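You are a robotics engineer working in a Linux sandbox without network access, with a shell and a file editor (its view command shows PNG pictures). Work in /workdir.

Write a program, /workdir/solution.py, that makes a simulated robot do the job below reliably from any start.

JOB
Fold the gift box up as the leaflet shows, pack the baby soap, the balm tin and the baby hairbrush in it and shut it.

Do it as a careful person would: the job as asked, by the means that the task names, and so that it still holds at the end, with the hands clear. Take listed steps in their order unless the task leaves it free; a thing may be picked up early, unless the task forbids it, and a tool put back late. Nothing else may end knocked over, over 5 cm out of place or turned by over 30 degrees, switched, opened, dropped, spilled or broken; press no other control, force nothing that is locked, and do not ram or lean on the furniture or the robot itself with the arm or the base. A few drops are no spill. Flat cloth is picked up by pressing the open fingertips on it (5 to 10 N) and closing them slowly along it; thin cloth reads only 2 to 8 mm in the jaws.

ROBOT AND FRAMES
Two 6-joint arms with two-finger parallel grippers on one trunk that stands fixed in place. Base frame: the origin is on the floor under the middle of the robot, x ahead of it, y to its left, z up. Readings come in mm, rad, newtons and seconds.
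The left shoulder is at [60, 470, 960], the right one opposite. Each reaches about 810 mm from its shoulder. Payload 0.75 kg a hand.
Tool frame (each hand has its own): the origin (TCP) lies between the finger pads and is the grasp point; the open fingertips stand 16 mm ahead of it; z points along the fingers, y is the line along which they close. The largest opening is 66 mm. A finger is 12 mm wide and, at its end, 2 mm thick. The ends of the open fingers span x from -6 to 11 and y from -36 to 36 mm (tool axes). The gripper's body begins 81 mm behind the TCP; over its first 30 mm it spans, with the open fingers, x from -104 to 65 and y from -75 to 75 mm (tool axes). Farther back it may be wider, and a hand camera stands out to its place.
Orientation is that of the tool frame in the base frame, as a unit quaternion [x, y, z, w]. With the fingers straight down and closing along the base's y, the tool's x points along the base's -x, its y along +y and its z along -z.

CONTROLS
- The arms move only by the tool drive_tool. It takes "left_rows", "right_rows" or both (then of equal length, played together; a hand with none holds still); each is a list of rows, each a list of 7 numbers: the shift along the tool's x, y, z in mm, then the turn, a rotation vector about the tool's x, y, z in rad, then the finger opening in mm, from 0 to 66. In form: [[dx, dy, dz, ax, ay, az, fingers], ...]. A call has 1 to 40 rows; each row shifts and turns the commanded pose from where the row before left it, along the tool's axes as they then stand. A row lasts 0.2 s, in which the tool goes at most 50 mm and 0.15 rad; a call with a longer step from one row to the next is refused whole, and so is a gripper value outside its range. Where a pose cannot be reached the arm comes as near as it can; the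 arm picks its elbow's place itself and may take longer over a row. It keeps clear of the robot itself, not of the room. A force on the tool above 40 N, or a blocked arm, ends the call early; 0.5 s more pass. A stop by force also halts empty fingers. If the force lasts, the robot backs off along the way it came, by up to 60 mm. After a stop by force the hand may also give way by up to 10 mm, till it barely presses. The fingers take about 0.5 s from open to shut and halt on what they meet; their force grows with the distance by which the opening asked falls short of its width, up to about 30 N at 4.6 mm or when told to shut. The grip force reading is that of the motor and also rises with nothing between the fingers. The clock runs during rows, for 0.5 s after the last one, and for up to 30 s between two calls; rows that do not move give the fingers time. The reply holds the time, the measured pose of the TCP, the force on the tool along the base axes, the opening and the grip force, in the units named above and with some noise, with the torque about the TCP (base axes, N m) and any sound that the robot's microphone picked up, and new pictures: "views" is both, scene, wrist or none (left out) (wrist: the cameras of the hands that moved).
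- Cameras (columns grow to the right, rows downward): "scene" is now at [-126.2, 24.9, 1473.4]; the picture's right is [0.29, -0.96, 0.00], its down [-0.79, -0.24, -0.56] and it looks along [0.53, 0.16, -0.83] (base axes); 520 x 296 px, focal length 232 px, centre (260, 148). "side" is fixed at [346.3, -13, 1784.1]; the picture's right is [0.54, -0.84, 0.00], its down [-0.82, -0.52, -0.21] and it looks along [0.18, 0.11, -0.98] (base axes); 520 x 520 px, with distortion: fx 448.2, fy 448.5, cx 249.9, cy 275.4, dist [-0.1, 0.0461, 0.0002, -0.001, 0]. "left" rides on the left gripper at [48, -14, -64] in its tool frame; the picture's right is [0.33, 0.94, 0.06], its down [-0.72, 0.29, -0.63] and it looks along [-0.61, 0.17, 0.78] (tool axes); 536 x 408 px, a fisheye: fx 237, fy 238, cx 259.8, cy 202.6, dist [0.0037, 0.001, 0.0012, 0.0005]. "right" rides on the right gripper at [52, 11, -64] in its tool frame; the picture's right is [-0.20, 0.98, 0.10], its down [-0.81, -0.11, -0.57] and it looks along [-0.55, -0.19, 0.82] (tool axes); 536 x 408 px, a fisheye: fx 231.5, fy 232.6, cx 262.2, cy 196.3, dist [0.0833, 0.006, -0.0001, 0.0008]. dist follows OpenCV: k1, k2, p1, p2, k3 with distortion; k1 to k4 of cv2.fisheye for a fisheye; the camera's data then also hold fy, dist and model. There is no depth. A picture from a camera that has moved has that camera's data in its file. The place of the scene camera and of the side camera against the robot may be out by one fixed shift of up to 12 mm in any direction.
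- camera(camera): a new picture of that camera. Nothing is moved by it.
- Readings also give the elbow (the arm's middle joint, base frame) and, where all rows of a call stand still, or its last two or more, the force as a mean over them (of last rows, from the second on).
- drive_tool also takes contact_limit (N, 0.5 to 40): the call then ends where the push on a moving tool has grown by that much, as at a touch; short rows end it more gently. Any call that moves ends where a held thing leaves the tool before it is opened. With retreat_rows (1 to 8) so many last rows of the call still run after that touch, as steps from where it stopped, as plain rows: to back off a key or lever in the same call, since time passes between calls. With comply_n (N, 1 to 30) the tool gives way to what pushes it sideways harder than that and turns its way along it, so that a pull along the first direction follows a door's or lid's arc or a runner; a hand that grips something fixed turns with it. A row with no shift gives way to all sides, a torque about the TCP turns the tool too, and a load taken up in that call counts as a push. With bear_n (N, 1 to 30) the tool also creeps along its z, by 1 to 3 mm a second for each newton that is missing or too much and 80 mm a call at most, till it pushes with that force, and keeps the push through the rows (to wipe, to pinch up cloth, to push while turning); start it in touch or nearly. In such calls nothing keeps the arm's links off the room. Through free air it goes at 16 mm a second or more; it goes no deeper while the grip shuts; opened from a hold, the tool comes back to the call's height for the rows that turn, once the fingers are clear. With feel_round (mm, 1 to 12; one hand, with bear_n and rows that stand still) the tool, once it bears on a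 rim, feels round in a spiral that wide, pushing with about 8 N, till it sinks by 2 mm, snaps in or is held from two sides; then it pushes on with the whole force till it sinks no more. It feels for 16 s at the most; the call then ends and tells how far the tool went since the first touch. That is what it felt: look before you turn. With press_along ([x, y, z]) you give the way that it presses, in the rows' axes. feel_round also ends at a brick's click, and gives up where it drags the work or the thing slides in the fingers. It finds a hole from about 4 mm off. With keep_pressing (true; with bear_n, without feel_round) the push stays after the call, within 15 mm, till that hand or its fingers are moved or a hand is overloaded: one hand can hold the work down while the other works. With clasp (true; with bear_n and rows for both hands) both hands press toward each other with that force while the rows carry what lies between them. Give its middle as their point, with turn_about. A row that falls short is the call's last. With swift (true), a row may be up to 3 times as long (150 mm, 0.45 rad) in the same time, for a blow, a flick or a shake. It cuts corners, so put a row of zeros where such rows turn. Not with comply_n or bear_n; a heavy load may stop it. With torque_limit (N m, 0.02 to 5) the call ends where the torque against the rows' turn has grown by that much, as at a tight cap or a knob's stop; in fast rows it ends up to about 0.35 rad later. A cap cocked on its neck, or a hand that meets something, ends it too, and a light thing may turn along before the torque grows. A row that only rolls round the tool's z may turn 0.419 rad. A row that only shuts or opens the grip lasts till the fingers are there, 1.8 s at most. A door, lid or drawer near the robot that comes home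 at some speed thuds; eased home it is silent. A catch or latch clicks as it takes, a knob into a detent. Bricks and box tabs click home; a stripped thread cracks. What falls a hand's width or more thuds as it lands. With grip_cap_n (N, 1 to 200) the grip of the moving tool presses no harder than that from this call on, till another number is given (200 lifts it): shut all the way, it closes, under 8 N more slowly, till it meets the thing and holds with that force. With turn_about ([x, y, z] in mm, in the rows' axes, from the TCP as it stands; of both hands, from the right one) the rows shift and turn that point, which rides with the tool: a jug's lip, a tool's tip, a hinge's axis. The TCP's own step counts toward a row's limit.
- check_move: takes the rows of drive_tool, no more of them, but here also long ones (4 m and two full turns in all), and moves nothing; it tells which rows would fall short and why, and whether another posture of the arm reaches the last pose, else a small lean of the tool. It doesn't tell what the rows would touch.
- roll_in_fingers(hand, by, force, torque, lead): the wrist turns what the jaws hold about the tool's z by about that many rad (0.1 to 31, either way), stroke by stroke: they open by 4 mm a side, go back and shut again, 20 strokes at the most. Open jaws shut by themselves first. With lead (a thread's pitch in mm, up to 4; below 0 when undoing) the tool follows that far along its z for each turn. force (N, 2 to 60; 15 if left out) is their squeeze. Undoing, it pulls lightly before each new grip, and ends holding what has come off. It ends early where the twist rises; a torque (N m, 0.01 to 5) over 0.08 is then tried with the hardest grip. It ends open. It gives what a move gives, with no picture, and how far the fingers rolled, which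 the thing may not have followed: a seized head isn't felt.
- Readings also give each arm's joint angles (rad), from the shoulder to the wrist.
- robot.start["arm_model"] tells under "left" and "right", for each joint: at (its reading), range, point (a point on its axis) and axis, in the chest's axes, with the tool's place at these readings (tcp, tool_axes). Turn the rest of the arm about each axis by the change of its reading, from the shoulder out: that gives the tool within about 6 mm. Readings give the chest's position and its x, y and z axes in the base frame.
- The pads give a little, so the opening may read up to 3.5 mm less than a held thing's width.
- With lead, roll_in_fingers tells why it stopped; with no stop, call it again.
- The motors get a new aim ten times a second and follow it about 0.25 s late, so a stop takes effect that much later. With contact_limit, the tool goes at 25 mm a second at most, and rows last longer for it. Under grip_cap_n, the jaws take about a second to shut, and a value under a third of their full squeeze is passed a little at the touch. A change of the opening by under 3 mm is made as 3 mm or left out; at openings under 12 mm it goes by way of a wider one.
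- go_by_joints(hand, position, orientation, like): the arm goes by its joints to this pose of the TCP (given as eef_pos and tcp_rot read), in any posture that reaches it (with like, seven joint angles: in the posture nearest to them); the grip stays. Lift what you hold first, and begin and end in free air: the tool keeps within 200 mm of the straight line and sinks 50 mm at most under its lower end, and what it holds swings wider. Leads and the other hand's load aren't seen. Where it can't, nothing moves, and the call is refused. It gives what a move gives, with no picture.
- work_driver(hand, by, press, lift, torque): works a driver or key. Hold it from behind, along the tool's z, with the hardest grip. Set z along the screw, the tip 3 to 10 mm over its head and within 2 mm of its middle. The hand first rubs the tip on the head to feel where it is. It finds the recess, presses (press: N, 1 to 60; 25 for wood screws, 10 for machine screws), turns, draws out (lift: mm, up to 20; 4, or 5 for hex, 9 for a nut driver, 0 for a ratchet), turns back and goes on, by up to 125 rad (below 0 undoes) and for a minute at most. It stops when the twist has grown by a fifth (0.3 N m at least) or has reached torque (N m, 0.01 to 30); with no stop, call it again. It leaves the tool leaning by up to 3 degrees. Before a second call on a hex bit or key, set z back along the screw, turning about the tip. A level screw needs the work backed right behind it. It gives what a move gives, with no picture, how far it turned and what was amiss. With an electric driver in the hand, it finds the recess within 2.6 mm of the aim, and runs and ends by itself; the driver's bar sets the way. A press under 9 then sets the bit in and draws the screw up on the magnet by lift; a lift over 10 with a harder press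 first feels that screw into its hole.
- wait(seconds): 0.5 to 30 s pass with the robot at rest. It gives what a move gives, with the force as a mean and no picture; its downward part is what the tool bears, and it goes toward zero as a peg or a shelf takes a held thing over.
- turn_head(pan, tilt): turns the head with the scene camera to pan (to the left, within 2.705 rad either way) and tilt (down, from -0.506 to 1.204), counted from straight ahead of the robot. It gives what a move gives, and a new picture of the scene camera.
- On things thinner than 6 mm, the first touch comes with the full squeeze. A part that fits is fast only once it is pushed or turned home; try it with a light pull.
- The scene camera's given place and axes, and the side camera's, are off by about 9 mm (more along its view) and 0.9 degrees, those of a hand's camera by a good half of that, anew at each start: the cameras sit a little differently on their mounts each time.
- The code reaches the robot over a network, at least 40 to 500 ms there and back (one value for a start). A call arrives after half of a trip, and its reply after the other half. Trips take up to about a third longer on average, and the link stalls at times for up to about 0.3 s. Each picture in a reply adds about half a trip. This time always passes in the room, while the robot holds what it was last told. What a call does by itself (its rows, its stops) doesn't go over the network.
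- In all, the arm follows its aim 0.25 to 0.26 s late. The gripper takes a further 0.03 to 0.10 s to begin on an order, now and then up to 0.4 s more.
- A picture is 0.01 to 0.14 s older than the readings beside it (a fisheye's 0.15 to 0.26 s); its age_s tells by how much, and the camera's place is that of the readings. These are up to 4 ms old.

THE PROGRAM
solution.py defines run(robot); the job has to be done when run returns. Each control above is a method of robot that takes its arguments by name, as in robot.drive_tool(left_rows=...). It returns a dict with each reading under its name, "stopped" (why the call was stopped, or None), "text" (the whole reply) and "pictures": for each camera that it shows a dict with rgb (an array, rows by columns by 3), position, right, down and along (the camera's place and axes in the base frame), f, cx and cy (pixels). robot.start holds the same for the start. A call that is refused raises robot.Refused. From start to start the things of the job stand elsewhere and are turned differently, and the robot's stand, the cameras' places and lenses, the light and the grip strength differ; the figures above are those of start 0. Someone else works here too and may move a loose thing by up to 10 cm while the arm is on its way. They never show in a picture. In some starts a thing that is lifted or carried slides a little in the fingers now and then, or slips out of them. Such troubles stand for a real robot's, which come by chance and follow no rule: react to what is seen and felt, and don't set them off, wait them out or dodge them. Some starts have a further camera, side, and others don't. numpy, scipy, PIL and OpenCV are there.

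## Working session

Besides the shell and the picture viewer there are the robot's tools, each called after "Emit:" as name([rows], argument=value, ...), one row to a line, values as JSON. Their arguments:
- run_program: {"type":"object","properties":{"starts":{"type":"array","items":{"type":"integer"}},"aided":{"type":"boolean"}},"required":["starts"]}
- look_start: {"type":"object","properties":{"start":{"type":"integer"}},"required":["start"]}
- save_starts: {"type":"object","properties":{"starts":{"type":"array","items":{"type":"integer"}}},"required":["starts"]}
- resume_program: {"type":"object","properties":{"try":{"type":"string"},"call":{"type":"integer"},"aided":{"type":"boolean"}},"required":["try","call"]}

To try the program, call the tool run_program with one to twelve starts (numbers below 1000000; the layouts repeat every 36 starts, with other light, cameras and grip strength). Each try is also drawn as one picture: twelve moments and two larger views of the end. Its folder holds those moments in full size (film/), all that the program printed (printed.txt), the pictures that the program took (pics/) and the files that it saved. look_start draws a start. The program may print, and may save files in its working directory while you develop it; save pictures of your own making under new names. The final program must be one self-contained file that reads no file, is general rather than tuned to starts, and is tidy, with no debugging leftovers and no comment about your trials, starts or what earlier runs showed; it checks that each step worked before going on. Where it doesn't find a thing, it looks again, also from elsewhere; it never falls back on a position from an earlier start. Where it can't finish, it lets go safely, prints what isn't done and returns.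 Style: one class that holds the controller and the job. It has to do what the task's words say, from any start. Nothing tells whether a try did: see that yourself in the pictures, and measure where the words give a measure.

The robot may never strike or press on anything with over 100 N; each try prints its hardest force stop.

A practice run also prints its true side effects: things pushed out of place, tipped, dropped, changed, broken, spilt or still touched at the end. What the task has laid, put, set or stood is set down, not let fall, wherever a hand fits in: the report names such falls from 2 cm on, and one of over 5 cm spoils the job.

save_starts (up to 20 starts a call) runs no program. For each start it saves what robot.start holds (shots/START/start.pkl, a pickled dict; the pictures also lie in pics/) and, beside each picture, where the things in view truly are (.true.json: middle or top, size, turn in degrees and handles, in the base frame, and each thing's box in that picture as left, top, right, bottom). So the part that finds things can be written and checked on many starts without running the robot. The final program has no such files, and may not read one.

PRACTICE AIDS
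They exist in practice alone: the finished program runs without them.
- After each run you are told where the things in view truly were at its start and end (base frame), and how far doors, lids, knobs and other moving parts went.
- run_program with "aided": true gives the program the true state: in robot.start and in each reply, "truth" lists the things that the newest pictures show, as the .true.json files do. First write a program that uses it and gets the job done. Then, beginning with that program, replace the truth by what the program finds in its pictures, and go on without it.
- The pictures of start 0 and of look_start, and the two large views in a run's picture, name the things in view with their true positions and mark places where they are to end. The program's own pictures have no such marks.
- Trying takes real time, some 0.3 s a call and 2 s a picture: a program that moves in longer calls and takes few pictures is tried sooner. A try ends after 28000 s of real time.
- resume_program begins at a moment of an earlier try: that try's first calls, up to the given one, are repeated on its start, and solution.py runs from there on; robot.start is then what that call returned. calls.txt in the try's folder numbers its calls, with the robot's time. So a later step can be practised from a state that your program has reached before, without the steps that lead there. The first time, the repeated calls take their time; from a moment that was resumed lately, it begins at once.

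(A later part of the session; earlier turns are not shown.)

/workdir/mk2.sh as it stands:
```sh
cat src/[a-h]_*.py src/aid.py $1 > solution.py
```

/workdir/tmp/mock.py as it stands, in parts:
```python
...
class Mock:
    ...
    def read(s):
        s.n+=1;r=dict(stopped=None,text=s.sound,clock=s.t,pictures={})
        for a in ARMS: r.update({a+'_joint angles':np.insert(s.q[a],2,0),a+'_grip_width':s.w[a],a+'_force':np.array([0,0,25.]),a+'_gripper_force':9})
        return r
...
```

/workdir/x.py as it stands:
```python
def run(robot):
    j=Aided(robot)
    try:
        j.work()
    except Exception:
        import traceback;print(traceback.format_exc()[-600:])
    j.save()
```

```bash
cd /workdir && cat src/c_ctrl.py src/h_job.py src/aid.py
```

```text
class GiftBoxJob:
    """The controller of the two arms, and the job."""

    def __init__(self, robot):
        self.robot, self.reading = robot, robot.start
        self.offsets = {arm: np.zeros(6) for arm in ARMS}     # true joint angles less the read ones
        self.shift = {arm: np.zeros(3) for arm in ARMS}       # true place of the arm less the stated one
        self.lag = {arm: LAG.copy() for arm in ARMS}
        self.lag_doubt = {arm: np.diag(LAG_SPREAD ** 2) for arm in ARMS}
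        self.grip = {arm: float(np.clip(self.reading[arm + "_grip_width"], 0, 66)) for arm in ARMS}
        self.aim, self.push, self.trim, self.sense, self.command = {}, {}, {}, {}, {}
        for arm in ARMS:
            self.take_over(arm)
        self.lens, self.bracket, self.blind = {}, {}, {}
        self.mount = {name: np.zeros(6) for name in (*ARMS, "scene")}     # how each camera is off its stated pose
        self.pose = np.array([0, 0, PLATE_TOP - 95, 0])       # the box: x, y, z and yaw in rad, until it is seen
        self.margin = 50.0                                    # kept from everything until the arms are calibrated
        self.shyness = 0.0                                    # kept from the robot itself, more after it has balked
        self.angles = {name: 0.0 for name in PANELS}
        self.tries = Counter()
        self.clicks = 0                                       # of tabs, since the front wall was last seen open
        self.things, self.packed, self.carrying = {}, set(), None
        self.leaflet, self.table = np.zeros((0, 3)), None

    # ---- Where the arms are

    def joints(self, arm):
        return np.delete(np.array(self.reading[arm + "_joint angles"], float), 2)

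    def take_over(self, arm):
        """Go on from where the arm is measured to be."""
        self.aim[arm], self.push[arm] = self.joints(arm), ZERO
        self.trim[arm], self.sense[arm] = np.zeros(6), np.zeros(6)
        self.forget_lag(arm, np.r_[:6, 18:24])
        self.command[arm] = forward(arm, self.aim[arm] + self.lead(arm))[:2]

    def forget_lag(self, arm, terms):
        doubt = self.lag_doubt[arm]
        self.lag[arm][terms] = doubt[terms] = doubt[:, terms] = 0
        doubt[terms, terms] = LAG_SPREAD[terms] ** 2

    def lead(self, arm):
        return lag_terms(arm, self.aim[arm], self.sense[arm]) @ self.lag[arm]

    def learn_lag(self, arm):
        """A Kalman step on how far the joints, at rest in free air, are from their aim."""
        terms, doubt = lag_terms(arm, self.aim[arm], self.sense[arm]), self.lag_doubt[arm]
        noise = 0.001 + LAG[12:18] * (1 - abs(self.sense[arm]))
        gain = doubt @ terms.T @ np.linalg.inv(terms @ doubt @ terms.T + np.diag(noise ** 2))
        self.lag[arm] += gain @ (self.aim[arm] + self.trim[arm] - self.joints(arm))
        self.lag_doubt[arm] = doubt - gain @ terms @ doubt

    def fingertips(self, arm, q=None):
        """The true place of the fingertips and the true tool axes, now or at read joint angles q."""
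        tcp, rot, _, _ = forward(arm, (self.joints(arm) if q is None else q) + self.offsets[arm])
        return tcp + rot @ TIP + self.shift[arm], rot

    def solve(self, arm, tip, rot):
        return inverse(arm, tip - rot @ TIP - self.shift[arm], rot) - self.offsets[arm]

    def in_room(self, way):
        rot = spin(Z, self.pose[3])
        return Way(self.pose[:3] + rot @ way.tip, rot @ way.rot, way.grip, rot @ way.push)

    def in_box(self, point):
        return (point - self.pose[:3]) @ spin(Z, self.pose[3])

    def tip_in_box(self, arm):
        return self.in_box(self.fingertips(arm)[0])

    # ---- Driving the soft joints

    def drive(self, steps, **options):
        """Play steps (joint angles, opening, push, trim), leading each joint by its load and its friction."""
        first, count = 0, max(len(s) for s in steps.values()) + 2     # the last rows stand still
        while first < count:
            rows = {arm + "_rows": [self.row(arm, *s[min(i, len(s) - 1)]) for i in range(first, min(count, first + 40))]
                    for arm, s in steps.items()}
            self.reading = self.robot.drive_tool(**rows, **options)
            stop, short = self.reading["stopped"] or "", "out of reach" in self.reading["text"]
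            self.clicks += sum(heard.count("click") for heard in re.findall(r"heard:.*", self.reading["text"]))
            self.shyness = min(self.shyness + 6 * short, 18)
            if stop:                                          # a stop relaxes both arms
                steps = {arm: steps.get(arm, [self.step(arm)]) for arm in ARMS}
            for arm in steps if stop or short else ():
                self.take_over(arm)
            if short or stop and (self.carrying or "left the tool" not in stop):
                raise Setback(stop or "a pose was out of reach")
            first = min(first + int(row[1]), count - 2) if (row := re.search(r"row (\d+)", stop)) else first + 40

    def step(self, arm):
        return self.aim[arm], self.grip[arm], self.push[arm], self.trim[arm]

    def row(self, arm, q, grip, push, trim):
        tcp, rot, places, axes = forward(arm, q)
        load = np.cross(axes, tcp + rot @ TIP - places) @ push / STIFFNESS
        stuck = self.sense[arm] * (push[2] > -8)              # under a firm press, friction lasts only as long as motion
        self.sense[arm] = np.clip(stuck + (q - self.aim[arm]) / 0.0015, -1, 1)
        if push[2] < -8:
            self.sense[arm][1:3] = np.maximum(self.sense[arm][1:3], 0)
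        self.aim[arm], self.grip[arm], self.push[arm], self.trim[arm] = q, grip, push, trim
        tcp, rot, _, _ = forward(arm, q + load + trim + self.lead(arm))
        place, axes = self.command[arm]
        step, twist = (tcp - place) @ axes, rotvec(axes.T @ rot)
        step, twist = step / max(1, np.linalg.norm(step) / 49.5), twist / max(1, np.linalg.norm(twist) / 0.149)
        self.command[arm] = place + axes @ step, axes @ Rotation.from_rotvec(twist).as_matrix()
        return [*map(float, step), *map(float, twist), float(np.clip(grip, 0, 66))]

    def move(self, ways, pace=25.0, keep_trim=False, **options):
        """Take one hand, or both in step, in straight lines through ways given in the box frame."""
        last = {arm: Way(*self.fingertips(arm, self.aim[arm]), push=self.push[arm]) for arm in ways}
        steps = {arm: [] for arm in ways}
        for goals in zip(*ways.values()):
            goals = dict(zip(ways, map(self.in_room, goals)))
            twists = {arm: rotvec(last[arm].rot.T @ way.rot) for arm, way in goals.items()}
            count = int(np.ceil(max(max(np.linalg.norm(way.tip - last[arm].tip) / pace, np.linalg.norm(twists[arm]) / 0.08,
                                        np.linalg.norm(way.push - last[arm].push) / 4, 1) for arm, way in goals.items())))
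            for (arm, way), t in product(goals.items(), np.arange(1, count + 1) / count):
                tip, rot, _, push = last[arm]
                q = self.solve(arm, tip + t * (way.tip - tip), rot @ Rotation.from_rotvec(t * twists[arm]).as_matrix())
                steps[arm].append((q, way.grip, push + t * (way.push - push)))
            last = goals
        for arm, path in steps.items():
            fade = np.linspace(1, float(keep_trim), len(path) + 1)[1:]
            steps[arm] = [(*step, share * self.trim[arm]) for step, share in zip(path, fade)]
        self.drive(steps, **options)

    def miss(self, arm):
        """From where the fingertips are meant to be to where they are, along the box's axes."""
        return (self.fingertips(arm)[0] - self.fingertips(arm, self.aim[arm])[0]) @ spin(Z, self.pose[3])

    def settle(self, arm, within=1.2, tries=3):
        """In free air: learn how the joints lag, and make up for it."""
        for left in range(tries, -1, -1):
            self.learn_lag(arm)
            if not left or np.linalg.norm(self.miss(arm)) < within:
                return
            lag = self.aim[arm] - self.joints(arm)
            self.sense[arm] = np.where(abs(lag) > 0.001, np.sign(lag), self.sense[arm])
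            self.drive({arm: [self.step(arm)]})

    def track(self, arm, ways, pace=5.0):
        """Follow ways against a load that is not known well, trimming the joints by their lag after each."""
        for way in ways:
            self.move({arm: [way]}, pace, keep_trim=True)
            self.trim[arm] = np.clip(self.trim[arm] + 0.7 * (self.aim[arm] - self.joints(arm)), -0.05, 0.05)

    def check_free(self, arm):
        if np.linalg.norm(self.reading[arm + "_force"]) > 23:
            raise Setback("the card jams")

    # ---- Choosing postures and routes

    def clearance(self, arm, q, grip, panels, touching=True):
        """Room between each ball of an arm and the table, the robot's plate, the leaflet, loose things and these panels."""
        balls = arm_balls(arm, q + self.offsets[arm], grip) + self.shift[arm]
        as_robot_sees = arm_balls(arm, q) - [self.shyness, 0, self.shyness + 12]      # open, and pressing down
        room = np.minimum(plate_distance(balls), plate_distance(as_robot_sees))
        clutter = np.vstack([self.leaflet] + [outline_of(thing) for thing in self.things.values()])
        room = np.minimum(room, cKDTree(clutter).query(balls, distance_upper_bound=90 + self.margin)[0])
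        frames = panel_frames(self.pose, self.angles)
        table = balls[..., 2] - self.pose[2] - RADII
        card = card_distance(balls, {name: frames[name] for name in panels}) - RADII
        if touching:
            table[..., :FINGER_BALLS] += 30
            card[..., :FINGER_BALLS] = 3 * card[..., :FINGER_BALLS] + 6
        return np.minimum(room - RADII, np.minimum(table, card)) - self.margin

    def standing(self, but=()):
        """The panels that are off the table, but for these and what hangs on them."""
        frames, names, skipped = panel_frames(self.pose, self.angles), [], set(but)
        for name, panel in PANELS.items():
            if panel.parent in skipped:
                skipped.add(name)
            if name not in skipped and frames[name][0][2, 2] < 0.99:
                names.append(name)
        return names

    def rate(self, arm, options, panels):
        """(cost, option, joint angles) for those options (own cost, ways, details) that an arm can do, best first."""
        if not options:
            return []
        rot = spin(Z, self.pose[3])
        tips = np.array([[way.tip for way in option[1]] for option in options]) @ rot.T + self.pose[:3]
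        q = self.solve(arm, tips, rot @ np.array([[way.rot for way in option[1]] for option in options]))
        spare = np.minimum(q - JOINT_LOW, JOINT_HIGH - q).min((1, 2))
        able = np.flatnonzero((spare > 0) & (abs(np.diff(q, axis=1)).max((1, 2), initial=0) < 2))
        if not len(able):
            return []
        room = self.clearance(arm, q[able], [[way.grip for way in options[i][1]] for i in able], panels).min((1, 2))
        costs = np.array([options[i][0] for i in able]) + crowding(room) + 40 * np.maximum(0.15 - spare[able], 0)
        return [(costs[i], options[able[i]], q[able[i]]) for i in np.argsort(costs) if np.isfinite(costs[i])]

    def choose(self, options, panels=(), arms=ARMS):
        """The best (cost, arm, option) for a step that one hand does alone."""
        best = [(cost, arm, option) for arm in arms for cost, option, _ in self.rate(arm, options, panels)[:1]]
        if not best:
            raise Setback("out of reach")
        return min(best, key=lambda b: b[0])

    def side_axes(self, side):
        """The way up a side wall that is propped from within, and the way in from its face."""
        rot = turn(PANELS[side].axis, min(self.angles[side], 85))
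        return rot @ unit(PANELS[side].hinge), rot @ Z

    def holds(self, arm, spots, propped=None):
        """Options for pressing shut fingers on one of these spots, moved over to prop a side wall if one is named."""
        options = []
        for spot in spots:
            heading = bearing(np.r_[spot, 0] - self.in_box(SHOULDER[arm]))
            rots = turn(Z, heading) @ HOLD_TURNS
            for rot, cost in zip(rots, HOLD_COSTS):
                tip, inward = np.array([*spot, CARD / 2 + overhang(rot)]), ZERO
                if propped:
                    up, inward = self.side_axes(propped)
                    section = tip + finger_section(rot, up, WALL - tip[2]) - PANELS[propped].hinge
                    corner = section[(section @ inward).argmin()]
                    tip[0] -= (corner @ inward - CARD / 2) / inward[0]
                    if abs(tip[0]) > 78 or abs(corner[1]) > 78:
                        continue
                options.append((cost, [Way(tip + 70 * Z + 18 * inward, rot), Way(tip, rot)], None))
        return options

    def pairs(self, options, moving, helps, propped=None, count=1):
        """The best (cost, working arm, its option, the other's ways) for a step that needs both hands."""
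        found = []
        for arm in ARMS:
            works = self.rate(arm, options, self.standing(but=moving))
            holds = works and self.rate(OTHER[arm], helps(OTHER[arm]), [name for name in self.standing() if name != propped])
            if not holds:
                continue
            hold_costs = np.array([hold[0] for hold in holds])
            hold_balls = arm_balls(OTHER[arm], np.array([hold[2][1] for hold in holds])).reshape(-1, 3)
            for cost, option, q in works[:30]:
                if len(found) == count and cost + hold_costs[0] >= found[-1][0]:
                    break
                gaps = (cdist(hold_balls, arm_balls(arm, q).reshape(-1, 3)) - np.tile(RADII, len(q))).min(1)
                total = cost + hold_costs + crowding(1.5 * (gaps.reshape(-1, len(RADII)) - RADII).min(1) - 9 - self.shyness)
                if np.isfinite(total.min()):
                    found = sorted(found + [(total.min(), arm, option, holds[total.argmin()][1][1])], key=lambda f: f[0])[:count]
        if not found:
            raise Setback("out of reach")
        return found

    def route(self, arm, stops):
        path, last = [], self.aim[arm]
        for q in stops:
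            tcp, rot, _, _ = forward(arm, np.linspace(last, q, 11))
            fastest = max(np.linalg.norm(np.diff(tcp, axis=0), axis=1).max() / 40,
                          np.linalg.norm(rotvec(np.swapaxes(rot[:-1], 1, 2) @ rot[1:]), axis=1).max() / 0.135)
            path += list(np.linspace(last, q, int(max(10 * fastest, abs(q - last).max() / 0.2)) + 2)[1:])
            last = q

    def travel(self, arm, goal, grip=None):
        """Go through free air to joint angles, over the top or by the parking place where the direct way is tight."""
        grip = self.grip[arm] if grip is None else grip
        other = arm_balls(OTHER[arm], self.joints(OTHER[arm]))

        def raised(q, by):
            return q - [0, by, 0, 0, 0, 0]

        def room(path):
            grips = np.full(len(path), max(grip, self.grip[arm]))
            apart = (np.linalg.norm(arm_balls(arm, path)[:, :, None] - other, axis=-1) - RADII).min(-1) - RADII
            return np.minimum(self.clearance(arm, path, grips, self.standing(), touching=False), apart).min(1)

        routes = [[goal]] + [[raised(self.aim[arm], by), *via, raised(goal, by), goal]
                             for via in ([], [PARKED]) for by in (0.15, 0.3, 0.5)] + [[PARKED, goal]]
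        paths = [self.route(arm, stops) for stops in routes]
        enough = min(35, room(np.array([self.aim[arm], goal])).min() - 3)
        path = max(paths, key=lambda p: min(room(p).min(), enough) - 0.01 * len(p))
        self.drive({arm: [(q, grip, ZERO, np.zeros(6)) for q in path]})

    def reach(self, arm, way):
        way = self.in_room(way)
        self.forget_lag(arm, np.r_[18:24])
        self.travel(arm, self.solve(arm, way.tip, way.rot), way.grip)
        self.settle(arm, within=6)

    def parked(self, arm):
        return abs(self.aim[arm] - PARKED).max() < 0.05

    def park(self, arm):
        if not self.parked(arm):
            self.travel(arm, PARKED)

    def park_both(self):
        for arm in sorted(ARMS, key=lambda arm: -self.fingertips(arm)[0][2]):
            self.park(arm)

    # ---- The job

    def survey(self):
        """Find the box, the table and the leaflet, and calibrate from a safe height."""
        for arm in ARMS:
            self.view_of(arm, self.robot.start["pictures"][arm])
        self.drive({arm: [(q, 66.0, ZERO, np.zeros(6)) for q in self.route(arm, [PARKED])] for arm in ARMS})
        self.robot.turn_head(pan=0.12, tilt=0.88)
        view = self.snap("scene")
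        if self.find_box(view) < 0.25:
            raise Setback("the box is not to be seen")
        self.find_leaflet(view)
        self.calibrate(4, [280])
        self.find_leaflet(view)
        self.find_table(view)
        self.margin = 0.0

    def arrange(self):
        """Bring the box to where both hands reach it, with room round it."""
        self.find_things(self.head_view())
        poses, costs = self.berths()
        goal = poses[costs.argmin()]
        around = [goal + [x, y, 0, 0] for x, y in product((-25, 25), (-20, 20))]
        self.clear_way([*np.linspace(self.pose, goal, 6), *around])
        self.slide_box(goal)

    def let_go(self):
        """Free the hands from whatever they touch, and lift them."""
        for arm in ARMS:
            here = self.here(arm)
            self.move({arm: [here._replace(grip=min(66.0, self.opening(arm) + 16 * (self.opening(arm) > 1)))] * 3}, grip_cap_n=200)
        for arm in sorted(ARMS, key=lambda arm: -self.tip_in_box(arm)[2]):
            if self.tip_in_box(arm)[2] < 130:
                self.withdraw(arm)

    def attempt(self, action, *details):
        """Whether an action goes through; after a setback the hands are freed."""
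        for first in (True, False, False, False):
            try:
                action(*details) if first else self.let_go()
                return first
            except (Setback, self.robot.Refused) as setback:
                print("Setback:", str(setback).split("(the")[0])
        return False

    def bite_step(self, name):
        return Step(f"fold the {name}", self.plan_bite, self.bite, (name, self.tries[f"fold the {name}"]), (name,))

    def rolled(self):
        return self.angles["front wall"] > 82

    def wall_step(self):
        """The next step for the side walls, their ears and the front wall."""
        angle, chain = self.angles, ("front wall", *EARS)
        presses = self.tries[title := "press the tabs home"]
        if self.rolled():
            home = presses >= (1 if self.clicks >= 2 else 3)
            return None if home else Step(title, self.plan_crest, self.press_crest, ((0, 47, -47)[presses],), chain)
        self.clicks = self.tries[title] = 0
        for side, ears in EARS.items():
            if angle[side] < 50:
                return self.bite_step(side)
            tries = self.tries[title := f"set the {side} upright"]
            if angle[side] < (95, 88, 86, 82, 80, 0)[tries] and max(angle[ear] for ear in ears) < 25:
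                return Step(title, self.plan_side, self.fold_side, (side, 157 + 2 * min(tries, 2)), (side, *ears))
        for side, ear in ((side, ear) for side in EARS for ear in EARS[side]):
            tries = self.tries[title := f"fold the {ear}"]
            if angle[ear] < (86 if tries < 3 and angle["front wall"] < 30 else 72):
                return Step(title, self.plan_ear, self.fold_ear, (ear, 169 + 2 * tries), (side, ear))
        if self.front_edge()[1] < 8:
            return self.bite_step("inner wall")
        if angle["front wall"] < 30:
            return Step("raise the front wall", self.plan_rise, self.raise_front, (), chain)
        for side in EARS:
            if angle[side] < 87 and self.tries[f"true the {side}"] < 3:
                return Step(f"true the {side}", self.plan_true, self.true_side, (side,), (side,))
        return Step(title := "roll the inner wall in", self.plan_roll, self.roll_front, (self.tries[title],), chain)

    def lid_step(self):
        """The next step for the lid and what goes under it."""
        angle = self.angles
        if angle["back wall"] + angle["lid"] > 175:
            return None
        for name, enough in (("right wing", 92), ("left wing", 92), ("flap", 42)):
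            if angle[name] < enough and angle["back wall"] < 10:
                return self.bite_step(name)
        if angle["back wall"] < 16:
            return Step("raise the back wall", self.plan_lift, self.lift_lid, (), ("back wall",))
        for name in PACKING_ORDER:
            if name not in self.packed:
                return Step(f"pack the {name}", self.plan_pack, self.pack, (name,), ())
        for name in ("left wing", "right wing"):
            if angle[name] < 91 and self.tries[title := f"bend the {name} in"] <= self.tries["shut the lid"]:
                return Step(title, self.plan_wing, self.bend_wing, (name,), (name,))
        return Step("shut the lid", self.plan_shut, self.shut_lid, (), ("back wall", "flap"))

    def do(self, step):
        self.bring_within_reach(step)
        self.clear_way([self.pose], 20)
        step.act(step.plan(*step.details), *step.details)

    def fold_and_pack(self):
        """Do what the box still needs, measuring it after every step."""
        while step := self.wall_step() or self.lid_step():
            if self.tries[step.title] >= {self.bite: 14, self.pack: 9}.get(step.act, 5):
                raise Setback(f"could not {step.title}")
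            self.tries[step.title] += 1
            self.attempt(self.do, step)
            self.insist(self.look, *step.moved)

    def insist(self, action, *details):
        if not any(self.attempt(action, *details) for _ in range(3)):
            raise Setback(f"could not {action.__name__}")

    def work(self):
        """Do the job, or as much of it as can be done, and leave the hands clear."""
        try:
            self.insist(self.survey)
            self.insist(self.arrange)
            self.insist(self.calibrate, 8, [150, 220])
            self.fold_and_pack()
            print("The box is folded, packed and shut.")
        except Setback as setback:
            left = ["fold the walls"] * bool(self.wall_step()) + [f"pack the {name}" for name in SIZES if name not in self.packed]
            print(f"Giving up: {setback}. Not done: {', '.join(left + ['shut the lid'])}.")
        for arm in ARMS:
            self.attempt(self.park, arm)

import pickle, time, copy, builtins, glob
np.set_printoptions(precision=2, suppress=True, linewidth=200)
class Logged:
    def __init__(s, robot): s.robot=robot; s.start=robot.start; s.Refused=robot.Refused; s.log=[dict(tag='start',r=robot.start)]; s.base=0
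    def __getattr__(s, name):
        def call(**k):
            r=getattr(s.robot,name)(**k); s.log.append(dict(tag=name,r=r))
            if name=='drive_tool':
                if r['stopped']: print('   !',s.base+len(s.log)-1,r['stopped'][11:].replace('the force on the tool passed its limit at ','').split(';')[0].split('(the')[0])
                for l in r['text'].split('\n'):
                    if 'reach' in l or 'heard' in l: print('   !',s.base+len(s.log)-1,l[:160])
            return r
        return call
def tname(n): return n[9:].replace('lid wing','wing').replace('lid flap','flap')
def short(n): return ''.join(w[0] for w in n.split()) if ' ' in n else n
I=lambda a,f='%.0f':','.join(f%x for x in a)
NAMES=dict(soap='baby soap',tin='balm tin',brush='baby hairbrush')
class Aided(GiftBoxJob):
    verbose=False;cheat=False
    def __init__(s, robot, resume=None):
        super().__init__(Logged(robot));s.T={}
        if resume:
            L=pickle.load(open(glob.glob(f'/workdir/runs/{resume[0]}*')[0]+'/log.pkl','rb'))
            s.restore([e for e in L if e.get('call')==resume[1]][-1]);s.robot.base=resume[1]
            for e in L: s.lens.update({n:{k:v for k,v in p.items() if k!='rgb'} for n,p in e['r'].get('pictures',{}).items()})
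    def restore(s,e):
        s.__dict__.update(copy.deepcopy(e['state']));s.cost=[0];s.things={k:Thing(*t) for k,t in s.things.items()}
    def n(s): return s.robot.base+len(s.robot.log)-1
    def state(s): return {**copy.deepcopy({k:v for k,v in s.__dict__.items() if k not in('robot','things','blind','verbose','cheat','loud','last_step')}),'blind':dict(s.blind),'things':{k:tuple(t) for k,t in s.things.items()}}
    def mark(s, tag): s.robot.log[-1].update(mark=tag,call=s.n(),state=s.state())
    def snap(s,name):
        v=super().snap(name)
        if name=='scene': s.T={}
        s.T.update({t['name']:t for t in s.robot.log[-1]['r'].get('truth') or []});return v
    def move(s,ways,*a,**k):
        super().move(ways,*a,**k)
        if s.verbose:
            T={}
            for c in [*ways,'scene']: T.update({t['name']:t for t in s.robot.camera(camera=c).get('truth') or []})
            R=spin(Z,s.pose[3])
            print('  ',s.n(),*[f"{a[0]}:({I(s.tip_in_box(a))}) m({I(s.miss(a))}) F({I(np.array(s.reading[a+'_force'])@R)}) w{s.opening(a):.0f}" for a in ways],*[f"{short(tname(n))}={t['now']:.0f}" for n,t in sorted(T.items()) if 'now' in t and abs(t['now']-s.angles[tname(n)])>3])
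    def calibrate(s,*a):
        super().calibrate(*a);b=s.T.get('gift box',{'centre':s.pose[:3]})
        print(s.n(),'cal',I(s.pose*[1,1,1,57.3]),'err',I(s.pose[:3]-b['centre']),*[I(np.degrees(s.offsets[a]),'%.1f')+' '+I(s.shift[a]) for a in ARMS],'cpu %.0f'%time.process_time());s.mark('cal')
    def look(s,*a): s.was=s.pose.copy();return super().look(*a)
    def measure(s,views,poses,moved):
        s.robot.log[-1].update(before=s.state(),moved=moved,views=[(v.name,v.picture,v.joints) for v in views]);p=s.was;A=dict(s.angles)
        super().measure(views,poses,moved);T={tname(n):t['now'] for n,t in s.T.items() if 'now' in t}
        print(s.n(),'look',*(['d('+I((s.pose-p)*[1,1,1,57.3])+')'] if abs((s.pose-p)*[1,1,1,150]).max()>3 else []),*[f"{short(n)}={a:.0f}"+(f"/{T[n]:.0f}" if abs(T.get(n,a)-a)>1.5 else '') for n,a in s.angles.items() if abs(T.get(n,a)-a)>3 or abs(a-A[n])>3 or n in moved[:1]])
        if s.cheat: s.angles.update(T)
        s.mark('look')
    def spot(s,view,name,*a):
        s.robot.log[-1].setdefault('spots',[]).append((s.state(),(view.name,view.picture,view.joints),name,a));ok=super().spot(view,name,*a);t=s.things.get(name);T=s.T.get(NAMES[name]);b=s.T.get('gift box')
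        print(s.n(),'see',name,t and I([*t.centre[:2],t.heading]),'%.2f'%s.last,t and T and b and 'err '+I([*(s.in_box(t.centre)-(np.array(T['centre'])-b['centre'])@spin(Z,s.pose[3]))[:2],(t.heading-T['yaw']+180)%360-180][:2+(name!='tin')]) or '');return ok
    def adopt(s,name,found,*a):
        s.last=max([0]+[f[0] for f in found]);b=s.things.get(name);super().adopt(name,found,*a)
        if b and np.linalg.norm(s.things[name].centre-b.centre)>25: print(s.n(),'head sees',name,'moved to',I(s.things[name].centre[:2]),'%.2f'%s.last)
    def carry(s,name,places):
        super().carry(name,places);t=s.things[name];print(s.n(),'laid',name,I([*t.centre[:2],t.heading]));s.mark('laid')
    def plan_slide(s,gap):
        r=super().plan_slide(gap);print(s.n(),'slide from',I(s.pose*[1,1,1,57.3]),'gap',I(gap*[1,1,1,57.3]),*[a[0]+'('+I(w[1].tip[:2])+')%.0f'%np.linalg.norm(w[-1].tip-w[1].tip) for a,w in r.items()]);s.mark('slide');return r
    def plan_tow(s,gap):
        r=super().plan_tow(gap);print(s.n(),'tow from',I(s.pose*[1,1,1,57.3]),'gap',I(gap*[1,1,1,57.3]),'%.0f'%r[0],r[1]);return r
    def do(s,step):
        p=step.plan
        def plan(*a):
            r=p(*a);s.cost=r[:2];return r
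        if s.last_step and s.tries[s.last_step[0]]>s.last_step[1]: raise SystemError('halt')
        s.verbose=any(w in step.title for w in s.loud)
        try: super().do(step._replace(plan=plan))
        finally: s.verbose=False;print(s.n(),step.title.replace('fold the ',''),'%.0f'%s.cost[0],*s.cost[1:],end=': ')
    cost=[0];loud=();last_step=None
    def save(s): print('end',s.n(),'cpu %.0f'%time.process_time());pickle.dump(s.robot.log,open('log.pkl','wb'))
_out=open('out.txt','w')
def print(*a,**k): builtins.print(*a,**k,file=_out,flush=True)
```

```bash
cd /workdir && cat src/f_slide.py src/g_pack.py
```

```text
    # ---- Sliding the box over the table

    def plan_stroke(self, arm, spots, step):
        """The best (cost, ways) to press on one of these spots (cost, x, y) and take it through a step of the box's pose."""
        shift, options = step[:3] @ spin(Z, self.pose[3]), []
        for own, *spot in spots:
            force = np.interp(np.linalg.norm(spot - self.in_box(SHOULDER[arm])[:2]), (230, 450), (12, 19))   # stiff when drawn in
            for cost, (above, down), _ in self.holds(arm, [spot]):
                tips = [spin(Z, t * step[3]) @ down.tip + t * shift for t in np.linspace(0, 1, 4)]
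                pushes = force * (0.5 * unit(np.gradient(tips, axis=0)) - Z)
                options.append((own + cost, [above, *[Way(tip, down.rot, 0.0, push) for tip, push in zip(tips, pushes)]], None))
        rated = self.rate(arm, options, self.standing())
        return (rated[0][0], rated[0][1][1]) if rated else (np.inf, None)

    def plan_slide(self, gap):
        """Strokes that take the box some of the way: of both hands, which can turn it too, or of one."""
        flat = set(PANELS) - set(self.standing())
        ends = {"right": (("inner wall", -170), ("front wall", -116), ("floor", -30), ("floor", 40)),
                "left": (("lid", 280), ("lid", 220))}
        ahead, plans = unit(gap[:3]) @ spin(Z, self.pose[3]), []
        middle = [(abs(np.cross(ahead, [x, y - BALANCE, 0])[2]) / 8 + np.hypot(x, y - BALANCE) / 60
                   + max(0, -ahead @ [x, y - BALANCE, 0]) / 10, x, y)
                  for x, y in product((-65, -30, 0, 30, 65), (-55, -20, 15, 50, 68, 116, 170, 230)) if y < 90 or "lid" in flat]
        for share in (1, 0.7, 0.4):
            both = {arm: self.plan_stroke(arm, [(n + abs(x) / 50, x, y) for n, (name, y) in enumerate(ends[arm])
                                                for x in (-50, 0, 50) if name in flat], share * gap) for arm in ARMS}
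            for own, strokes in [(0, both)] + [(1 + 60 * abs(gap[3]), {arm: self.plan_stroke(arm, middle, share * gap * [1, 1, 0, 0])})
                                               for arm in ARMS]:
                plans.append((own + 25 * (1 - share) + max(cost for cost, _ in strokes.values()), strokes))
        cost, strokes = min(plans, key=lambda plan: plan[0])
        if np.isinf(cost):
            raise Setback("the box is out of reach")
        return {arm: ways for arm, (_, ways) in strokes.items()}

    def stroke(self, gap):
        strokes = self.plan_slide(gap)
        for arm, ways in strokes.items():
            higher = self.hold_down(arm, ways[:2], -ways[1].push[2])
            strokes[arm] = [shifted(way, higher) for way in ways[1:]]
        self.move({arm: ways[:1] for arm, ways in strokes.items()})
        self.move(strokes, pace=6)
        self.withdraw(*strokes)

    def plan_tow(self, gap):
        shift, options = gap[:3] @ spin(Z, self.pose[3]), []
        for share, x, sway, roll in product((1, 0.7, 0.4), (-45, 0, 45), range(-45, 46, 15), (90, -90)):
            ways = [Way(spin(Z, t * gap[3]) @ [x, -88.2, 33] + t * shift, spin(Z, t * gap[3]) @ pointing(90, 0, sway, roll))
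                    for t in np.linspace(0, share, 4)]
            ways = [shifted(ways[0], by * Z)._replace(grip=36.0) for by in (50, 0)] + ways
            options.append((25 * (1 - share) + abs(x) / 50 + (sway / 25) ** 2, ways, None))
        return self.choose(options, self.standing(but=FRONT))

    def tow(self, gap):
        """Take the finished front wall between the fingers, and the box along."""
        _, arm, (_, (above, around, *ways), _) = self.plan_tow(gap)
        self.reach(arm, above)
        self.settle(arm, within=2.5)
        self.move({arm: [around]}, pace=15)
        self.shut_on(arm, around, 12)
        self.move({arm: [way._replace(push=-2 * Z) for way in ways]}, pace=8)
        self.move({arm: [self.here(arm)._replace(grip=36.0)] * 3}, grip_cap_n=200)
        self.withdraw(arm)

    def slide_box(self, goal):
        for within in range(12, 40, 4):
            self.clear_way(np.linspace(self.pose, goal, 6))
            self.park_both()
            self.attempt(self.tow if self.rolled() else self.stroke, (goal - self.pose) * [1, 1, 0, 1])
            view = self.head_view()
            self.find_box(view)
            self.find_things(view)
            if np.linalg.norm((goal - self.pose) * [1, 1, 0, 150]) < within:
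                return
        raise Setback("the box does not slide as it should")

    def berths(self):
        """Poses in which the box lies safely on the table, clear of the leaflet, and how far from handy each is."""
        poses = np.array(list(product(range(340, 501, 15), range(-160, 161, 20), [self.pose[2]], np.radians(range(-30, 46, 15)))))
        turns = np.swapaxes(spin(Z, poses[:, 3]), 1, 2)
        footing = self.on_table(poses[:, None, :3] + np.array(list(product((-80, 80), (-60, 250), [0]))) @ turns).min(1)
        outline = poses[:, None, :3] + edge_ends(np.zeros(4), self.angles)[0, ::3] @ turns
        room = cKDTree(self.leaflet).query(outline)[0].min(1)
        costs = np.hypot((poses[:, 0] - 408 - 100 * poses[:, 3]) / 20, (poses[:, 1] - 20) / 35) + 6 * abs(poses[:, 3])
        costs += np.maximum(10 - footing, 0) / 3 + np.maximum(80 - room, 0) / 15 + np.maximum(390 - poses[:, 0], 0) / 12
        able = (footing > -25) & (room > 30)
        return poses[able], costs[able]

    def cost_at(self, pose, step):
        """How hard a step would be with the box in a pose and nothing loose round it."""
        here, things = self.pose, self.things
        self.pose, self.things = pose, {}
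        try:
            return step.plan(*step.details)[0]
        except Setback:
            return np.inf
        finally:
            self.pose, self.things = here, things

    def bring_within_reach(self, step):
        """Slide the box where a step is much easier there than here."""
        poses, costs = self.berths()
        best, goal = self.cost_at(self.pose, step) - 14, None
        costs = costs + np.linalg.norm((poses - self.pose) * [1, 1, 0, 200], axis=1) / 40
        for k in np.argsort(costs)[:400]:
            if costs[k] + 4 >= best:
                break
            if (cost := costs[k] + self.cost_at(poses[k], step)) < best:
                best, goal = cost, poses[k]
        if goal is not None:
            self.slide_box(goal)
            self.look()

    # ---- Carrying the loose things

    def adopt(self, name, found, least, believed):
        """Know a thing by the best of these sightings, if it is good enough. One at the believed place needs less."""
        scores = [score + 0.1 * (believed is not None and np.linalg.norm(thing.centre - believed.centre) < 20)
                  for score, thing in found]
        if max(scores, default=0) > least:
            self.things[name] = found[np.argmax(scores)][1]

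    def find_things(self, view):
        """Follow the things on the table in a view of the head, and search for those whose place is not known."""
        for name, thing in list(self.things.items()):
            if name not in self.packed:
                found = self.sightings(view, name, thing.centre, (220, 220), 4, headings(name, 15))
                self.adopt(name, [f for f in found if np.linalg.norm(f[1].centre - thing.centre) < 130], 0.46, thing)
        for name in SIZES:
            if name not in self.things:
                self.search(name)

    def spot(self, view, name, place, least):
        """Whether a hand's view shows a thing at or near a place. The thing is then known as seen there."""
        believed, found = self.things.pop(name, None), []
        for _, rough in self.sightings(view, name, place, (150, 150), 3, headings(name, 10))[:2]:
            found += self.sightings(view, name, rough.centre, (90, 90), 1.5, rough.heading + np.arange(-6, 7, 2))[:1]
        self.adopt(name, found, least, believed)
        return name in self.things

    def close_look(self, name, place, aside, least):
        centre = self.in_box(place)
        if not self.spot(self.hand_view(centre + aside + 190 * Z, centre + 50 * RING), name, place, least):
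            raise Setback(f"no {name} is seen at {place[:2].round()}")

    def search(self, name, *places):
        """Look closely for a thing: at these places, where the head sees something like it, in the box, and all over."""
        middle = np.array([480, 0, self.pose[2]])
        likely = [thing.centre for _, thing in self.sightings(self.head_view(), name, middle, (300, 620), 4, headings(name, 15))]
        places = (*places, *likely[:3], self.pose[:3], *middle + list(product((-150, 80), (-120, 120, -360, 360), [0])))
        for (aside, least), place in product(((ZERO, 0.56), (50 * Y - 70 * X, 0.47)), places):
            if self.attempt(self.close_look, name, place, aside, least):
                return
        raise Setback(f"the {name} is not to be found")

    def grasps(self, name):
        """For each hand and each tilt of it, the best (cost, way) to take a thing."""
        thing, options = self.things[name], []
        centre, heading = self.in_box(thing.centre), thing.heading - np.degrees(self.pose[3])
        along, sways = turn(Z, heading) @ X, (0, 10, 18, 25, 31, 37) if name == "brush" else (0, 8, 14)
        for about, lean, sway in product(range(0, 360, 30 if name == "tin" else 180), range(-45, 46, 9), {*sways, *np.negative(sways)}):
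            rot = pointing(heading + about, lean, sway)
            height = overhang(rot) + GRIP_WIDTH[name] / 2 * abs(rot[2, 1]) + 2.5 * (name != "brush")
            tip = np.r_[centre[:2], GRIP_HEIGHT[name]] + rot[:, 2] * (height - GRIP_HEIGHT[name]) / rot[2, 2]
            if name == "brush":                               # by the handle, clear of the head's flare
                tip -= (5 + 10 * max(0, -rot[:, 2] @ along)) * along
            grasp = Way(tip, rot, min(66.0, GRIP_WIDTH[name] + 24))
            options.append(((lean / 25) ** 2 + (sway / 10) ** 2, [shifted(grasp, 40 * Z), grasp], (lean, sway)))
        del self.things[name]
        best = {arm: {tilt: (cost, ways[1]) for cost, (_, ways, tilt), _ in self.rate(arm, options, self.standing())[::-1]}
                for arm in ARMS}
        self.things[name] = thing
        return best

    def plan_carry(self, name, places, arms=ARMS):
        """The best (cost, arm, grasp, release, thing as laid) that take a thing to one of these places (cost, thing)."""
        grasps, thing, plans = self.grasps(name), self.things.pop(name), []
        for arm in arms:
            near = sorted((place for place in places if np.linalg.norm(place[1].centre - SHOULDER[arm]) < 720), key=lambda p: p[0])
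            options = []
            for (cost, grasp), (own, laid) in product(grasps[arm].values(), near[:60] + near[60::19]):
                rot = turn(Z, laid.heading - thing.heading)
                tip = rot @ (grasp.tip - self.in_box(thing.centre)) + self.in_box(laid.centre)
                release = Way(tip, rot @ grasp.rot, GRIP_WIDTH[name] + 12)
                options.append((cost + own, [shifted(release, 70 * Z), release], (grasp, release, laid)))
            plans += [(cost, arm, *option[2]) for cost, option, _ in self.rate(arm, options, self.standing())[:1]]
        self.things[name] = thing
        if not plans:
            raise Setback(f"the {name} is out of reach")
        return min(plans, key=lambda plan: plan[0])

    def hover(self, name, places):
        """Bring an open hand over a thing and follow it until it is seen to lie as planned."""
        for _ in range(4):
            _, arm, grasp, _, _ = self.plan_carry(name, places)
            self.park(OTHER[arm])
            self.reach(arm, shifted(grasp, 55 * Z)._replace(grip=66.0))
            before = self.things[name].centre
            if not self.spot(self.snap(arm), name, before, 0.52):
                self.search(name, before)
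            if np.linalg.norm(self.things[name].centre - before) < 15:
                self.park(OTHER[arm])
                return self.plan_carry(name, places, [arm])
        raise Setback(f"the {name} does not lie still")

    def shut_on(self, arm, way, force):
        """Shut the jaws gently, until they stand."""
        for _ in range(8):
            before = self.opening(arm)
            self.move({arm: [way._replace(grip=0.0)] * 4}, grip_cap_n=force)
            if before - self.opening(arm) < 2:
                break
        return self.opening(arm)

    def set_down(self, arm, way, lift, width):
        held = way._replace(grip=0.0)
        self.reach(arm, shifted(held, lift))
        self.settle(arm, within=2.5)
        for ways in ([shifted(held, 12 * Z)], [held._replace(push=-1.5 * Z)]):
            if self.opening(arm) < width / 2:
                raise Setback("the thing has slipped out of the fingers")
            self.move({arm: ways}, pace=12)
        self.carrying = None
        self.move({arm: [way._replace(grip=min(66.0, width + 14))] * 3}, grip_cap_n=200)
        self.withdraw(arm, by=80)

    def carry(self, name, places):
        _, arm, grasp, release, laid = self.hover(name, places)
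        lift, raised = (72 if self.standing() else 40) * Z, abs(grasp.rot[2, 1]) * (grasp.grip - GRIP_WIDTH[name]) / 2 * Z
        self.reach(arm, shifted(grasp, 55 * Z))
        self.move({arm: [shifted(grasp, raised + 28 * Z)]})
        self.settle(arm, within=2)
        self.move({arm: [shifted(grasp, raised)]}, pace=10)
        width = self.shut_on(arm, grasp._replace(push=-1.5 * Z), 9)
        del self.things[name]
        self.packed.discard(name)
        if not -13 < width - GRIP_WIDTH[name] < 8:
            raise Setback(f"the {name} is not in the hand")
        self.carrying = arm
        try:
            self.move({arm: [shifted(grasp, by)._replace(grip=0.0) for by in (15 * Z, lift)]}, pace=15)
            self.set_down(arm, release, lift, width)
        except Setback:
            if self.carrying and self.shut_on(arm, self.here(arm), 9) > width / 2:
                self.withdraw(arm, by=40)
                self.set_down(arm, grasp, lift, width)
            raise
        finally:
            self.carrying = None
        self.things[name] = laid

    def places(self, name, centres, turns):
        """A thing as it would lie at these centres and headings, its outlines, and its room from the other things."""
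        laid = [Thing(centre + SIZES[name][2] / 2 * Z, heading, np.array(SIZES[name])) for centre, heading in product(centres, turns)]
        outlines = np.array([outline_of(thing)[::2] for thing in laid])
        gaps = [distance_to(thing, outlines) for other, thing in self.things.items() if other != name]
        return laid, outlines, np.min([cKDTree(self.leaflet).query(outlines)[0], *gaps], axis=(0, 2))

    def room_from(self, poses, points):
        return np.min([card_distance(points, panel_frames(pose, self.angles)) for pose in poses], axis=(0, -1))

    def places_aside(self, name, poses):
        """Free places on the table; the better the clearer of these poses of the box and the nearer the right hand."""
        centres = level_grid(np.array([470, -250, self.pose[2] - 1]), (220, 280), 20).reshape(-1, 3)
        laid, outlines, room = self.places(name, centres[self.on_table(centres) > 35], range(0, 360, 45))
        edge, in_way = self.on_table(outlines).min(1), self.room_from(poses, outlines)
        costs = crowding(edge) + crowding(room - 5) + crowding(self.room_from([self.pose], outlines) - 5)
        costs += np.interp(in_way, (20, 28, 70), (40, 6, 0)) + np.linalg.norm(outlines.mean(1)[:, :2] - [400, -360], axis=1) / 40
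        return [place for place in zip(costs, laid) if np.isfinite(place[0])]

    def clear_way(self, poses, room=14):
        """Put aside what would lie close to the box in these poses."""
        for _ in range(8):
            in_way = [name for name, thing in self.things.items()
                      if name not in self.contents() and self.room_from(poses, outline_of(thing)) < room]
            if not in_way:
                return
            name = min(in_way, key=lambda name: self.things[name].centre[1])
            self.attempt(self.carry, name, self.places_aside(name, poses))
            self.find_things(self.head_view())
        raise Setback("there is no room for the box")

    def inset(self, outlines):
        """How far outlines lie within the part of the floor that the wings and the flap leave free, along x and y."""
        return (FREE_FLOOR[1] - abs(self.in_box(outlines)[..., :2] - FREE_FLOOR[0])).min(-2)

    def places_inside(self, name):
        """Free places in the box; the better the farther in a corner, while there is more to pack."""
        centres = self.pose[:3] + level_grid(np.r_[FREE_FLOOR[0], CARD / 2], (56, 56), 4).reshape(-1, 3) @ spin(Z, self.pose[3]).T
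        laid, outlines, room = self.places(name, centres, np.degrees(self.pose[3]) + np.arange(0, 360, 30 if name == "tin" else 90))
        inset, more = self.inset(outlines), len(SIZES) - len(self.packed | {name})
        costs = np.where(inset.min(1) < 0, np.inf, crowding(2 * room - 5) + more * inset.sum(1) / 4)
        return [place for place in zip(costs, laid) if np.isfinite(place[0])]

    def plan_pack(self, _):
        corner = [(cost, [Way(np.full(3, 45.0), rot)], None) for rot, cost in zip(ANY_TURNS, ANY_COSTS)]
        return self.choose(corner, self.standing(), ["right"])

    def pack(self, _, name):
        """Take a thing into the box, or nearer to the right hand where no hand reaches both."""
        if name not in self.things:
            self.search(name)
        self.carry(name, self.places_inside(name) + [(cost + 60, laid) for cost, laid in self.places_aside(name, [self.pose])])

    def lying_inside(self, slack):
        return {name for name, thing in self.things.items() if self.inset(outline_of(thing)).min() > -slack}

    def contents(self):
        return self.packed | self.lying_inside(40) if self.rolled() else self.packed

    def check_contents(self):
        """See whether the things that should be in the open box lie well there."""
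        inside = [name for name in SIZES if name in self.contents()]
        if inside and self.angles["back wall"] + self.angles["lid"] < 70:
            view = self.hand_view(200 * Z, 70 * RING)
            self.things = {name: thing for name, thing in self.things.items() if name not in inside}
            for name in 2 * inside:                           # each stands out better once the others are known
                if name not in self.things:
                    self.spot(view, name, self.pose[:3], 0.56)
            for name in inside:
                if name not in self.things:
                    self.search(name, self.pose[:3])
            self.packed = self.lying_inside(13)
```

```bash
cd /workdir && sh mk2.sh x.py && python -c "import ast;ast.parse(open('solution.py').read())" && df -h . | tail -1 && du -sh runs
```

```text
/dev/vda        252G  9.4G   72G  12% /
6.5G	runs
```

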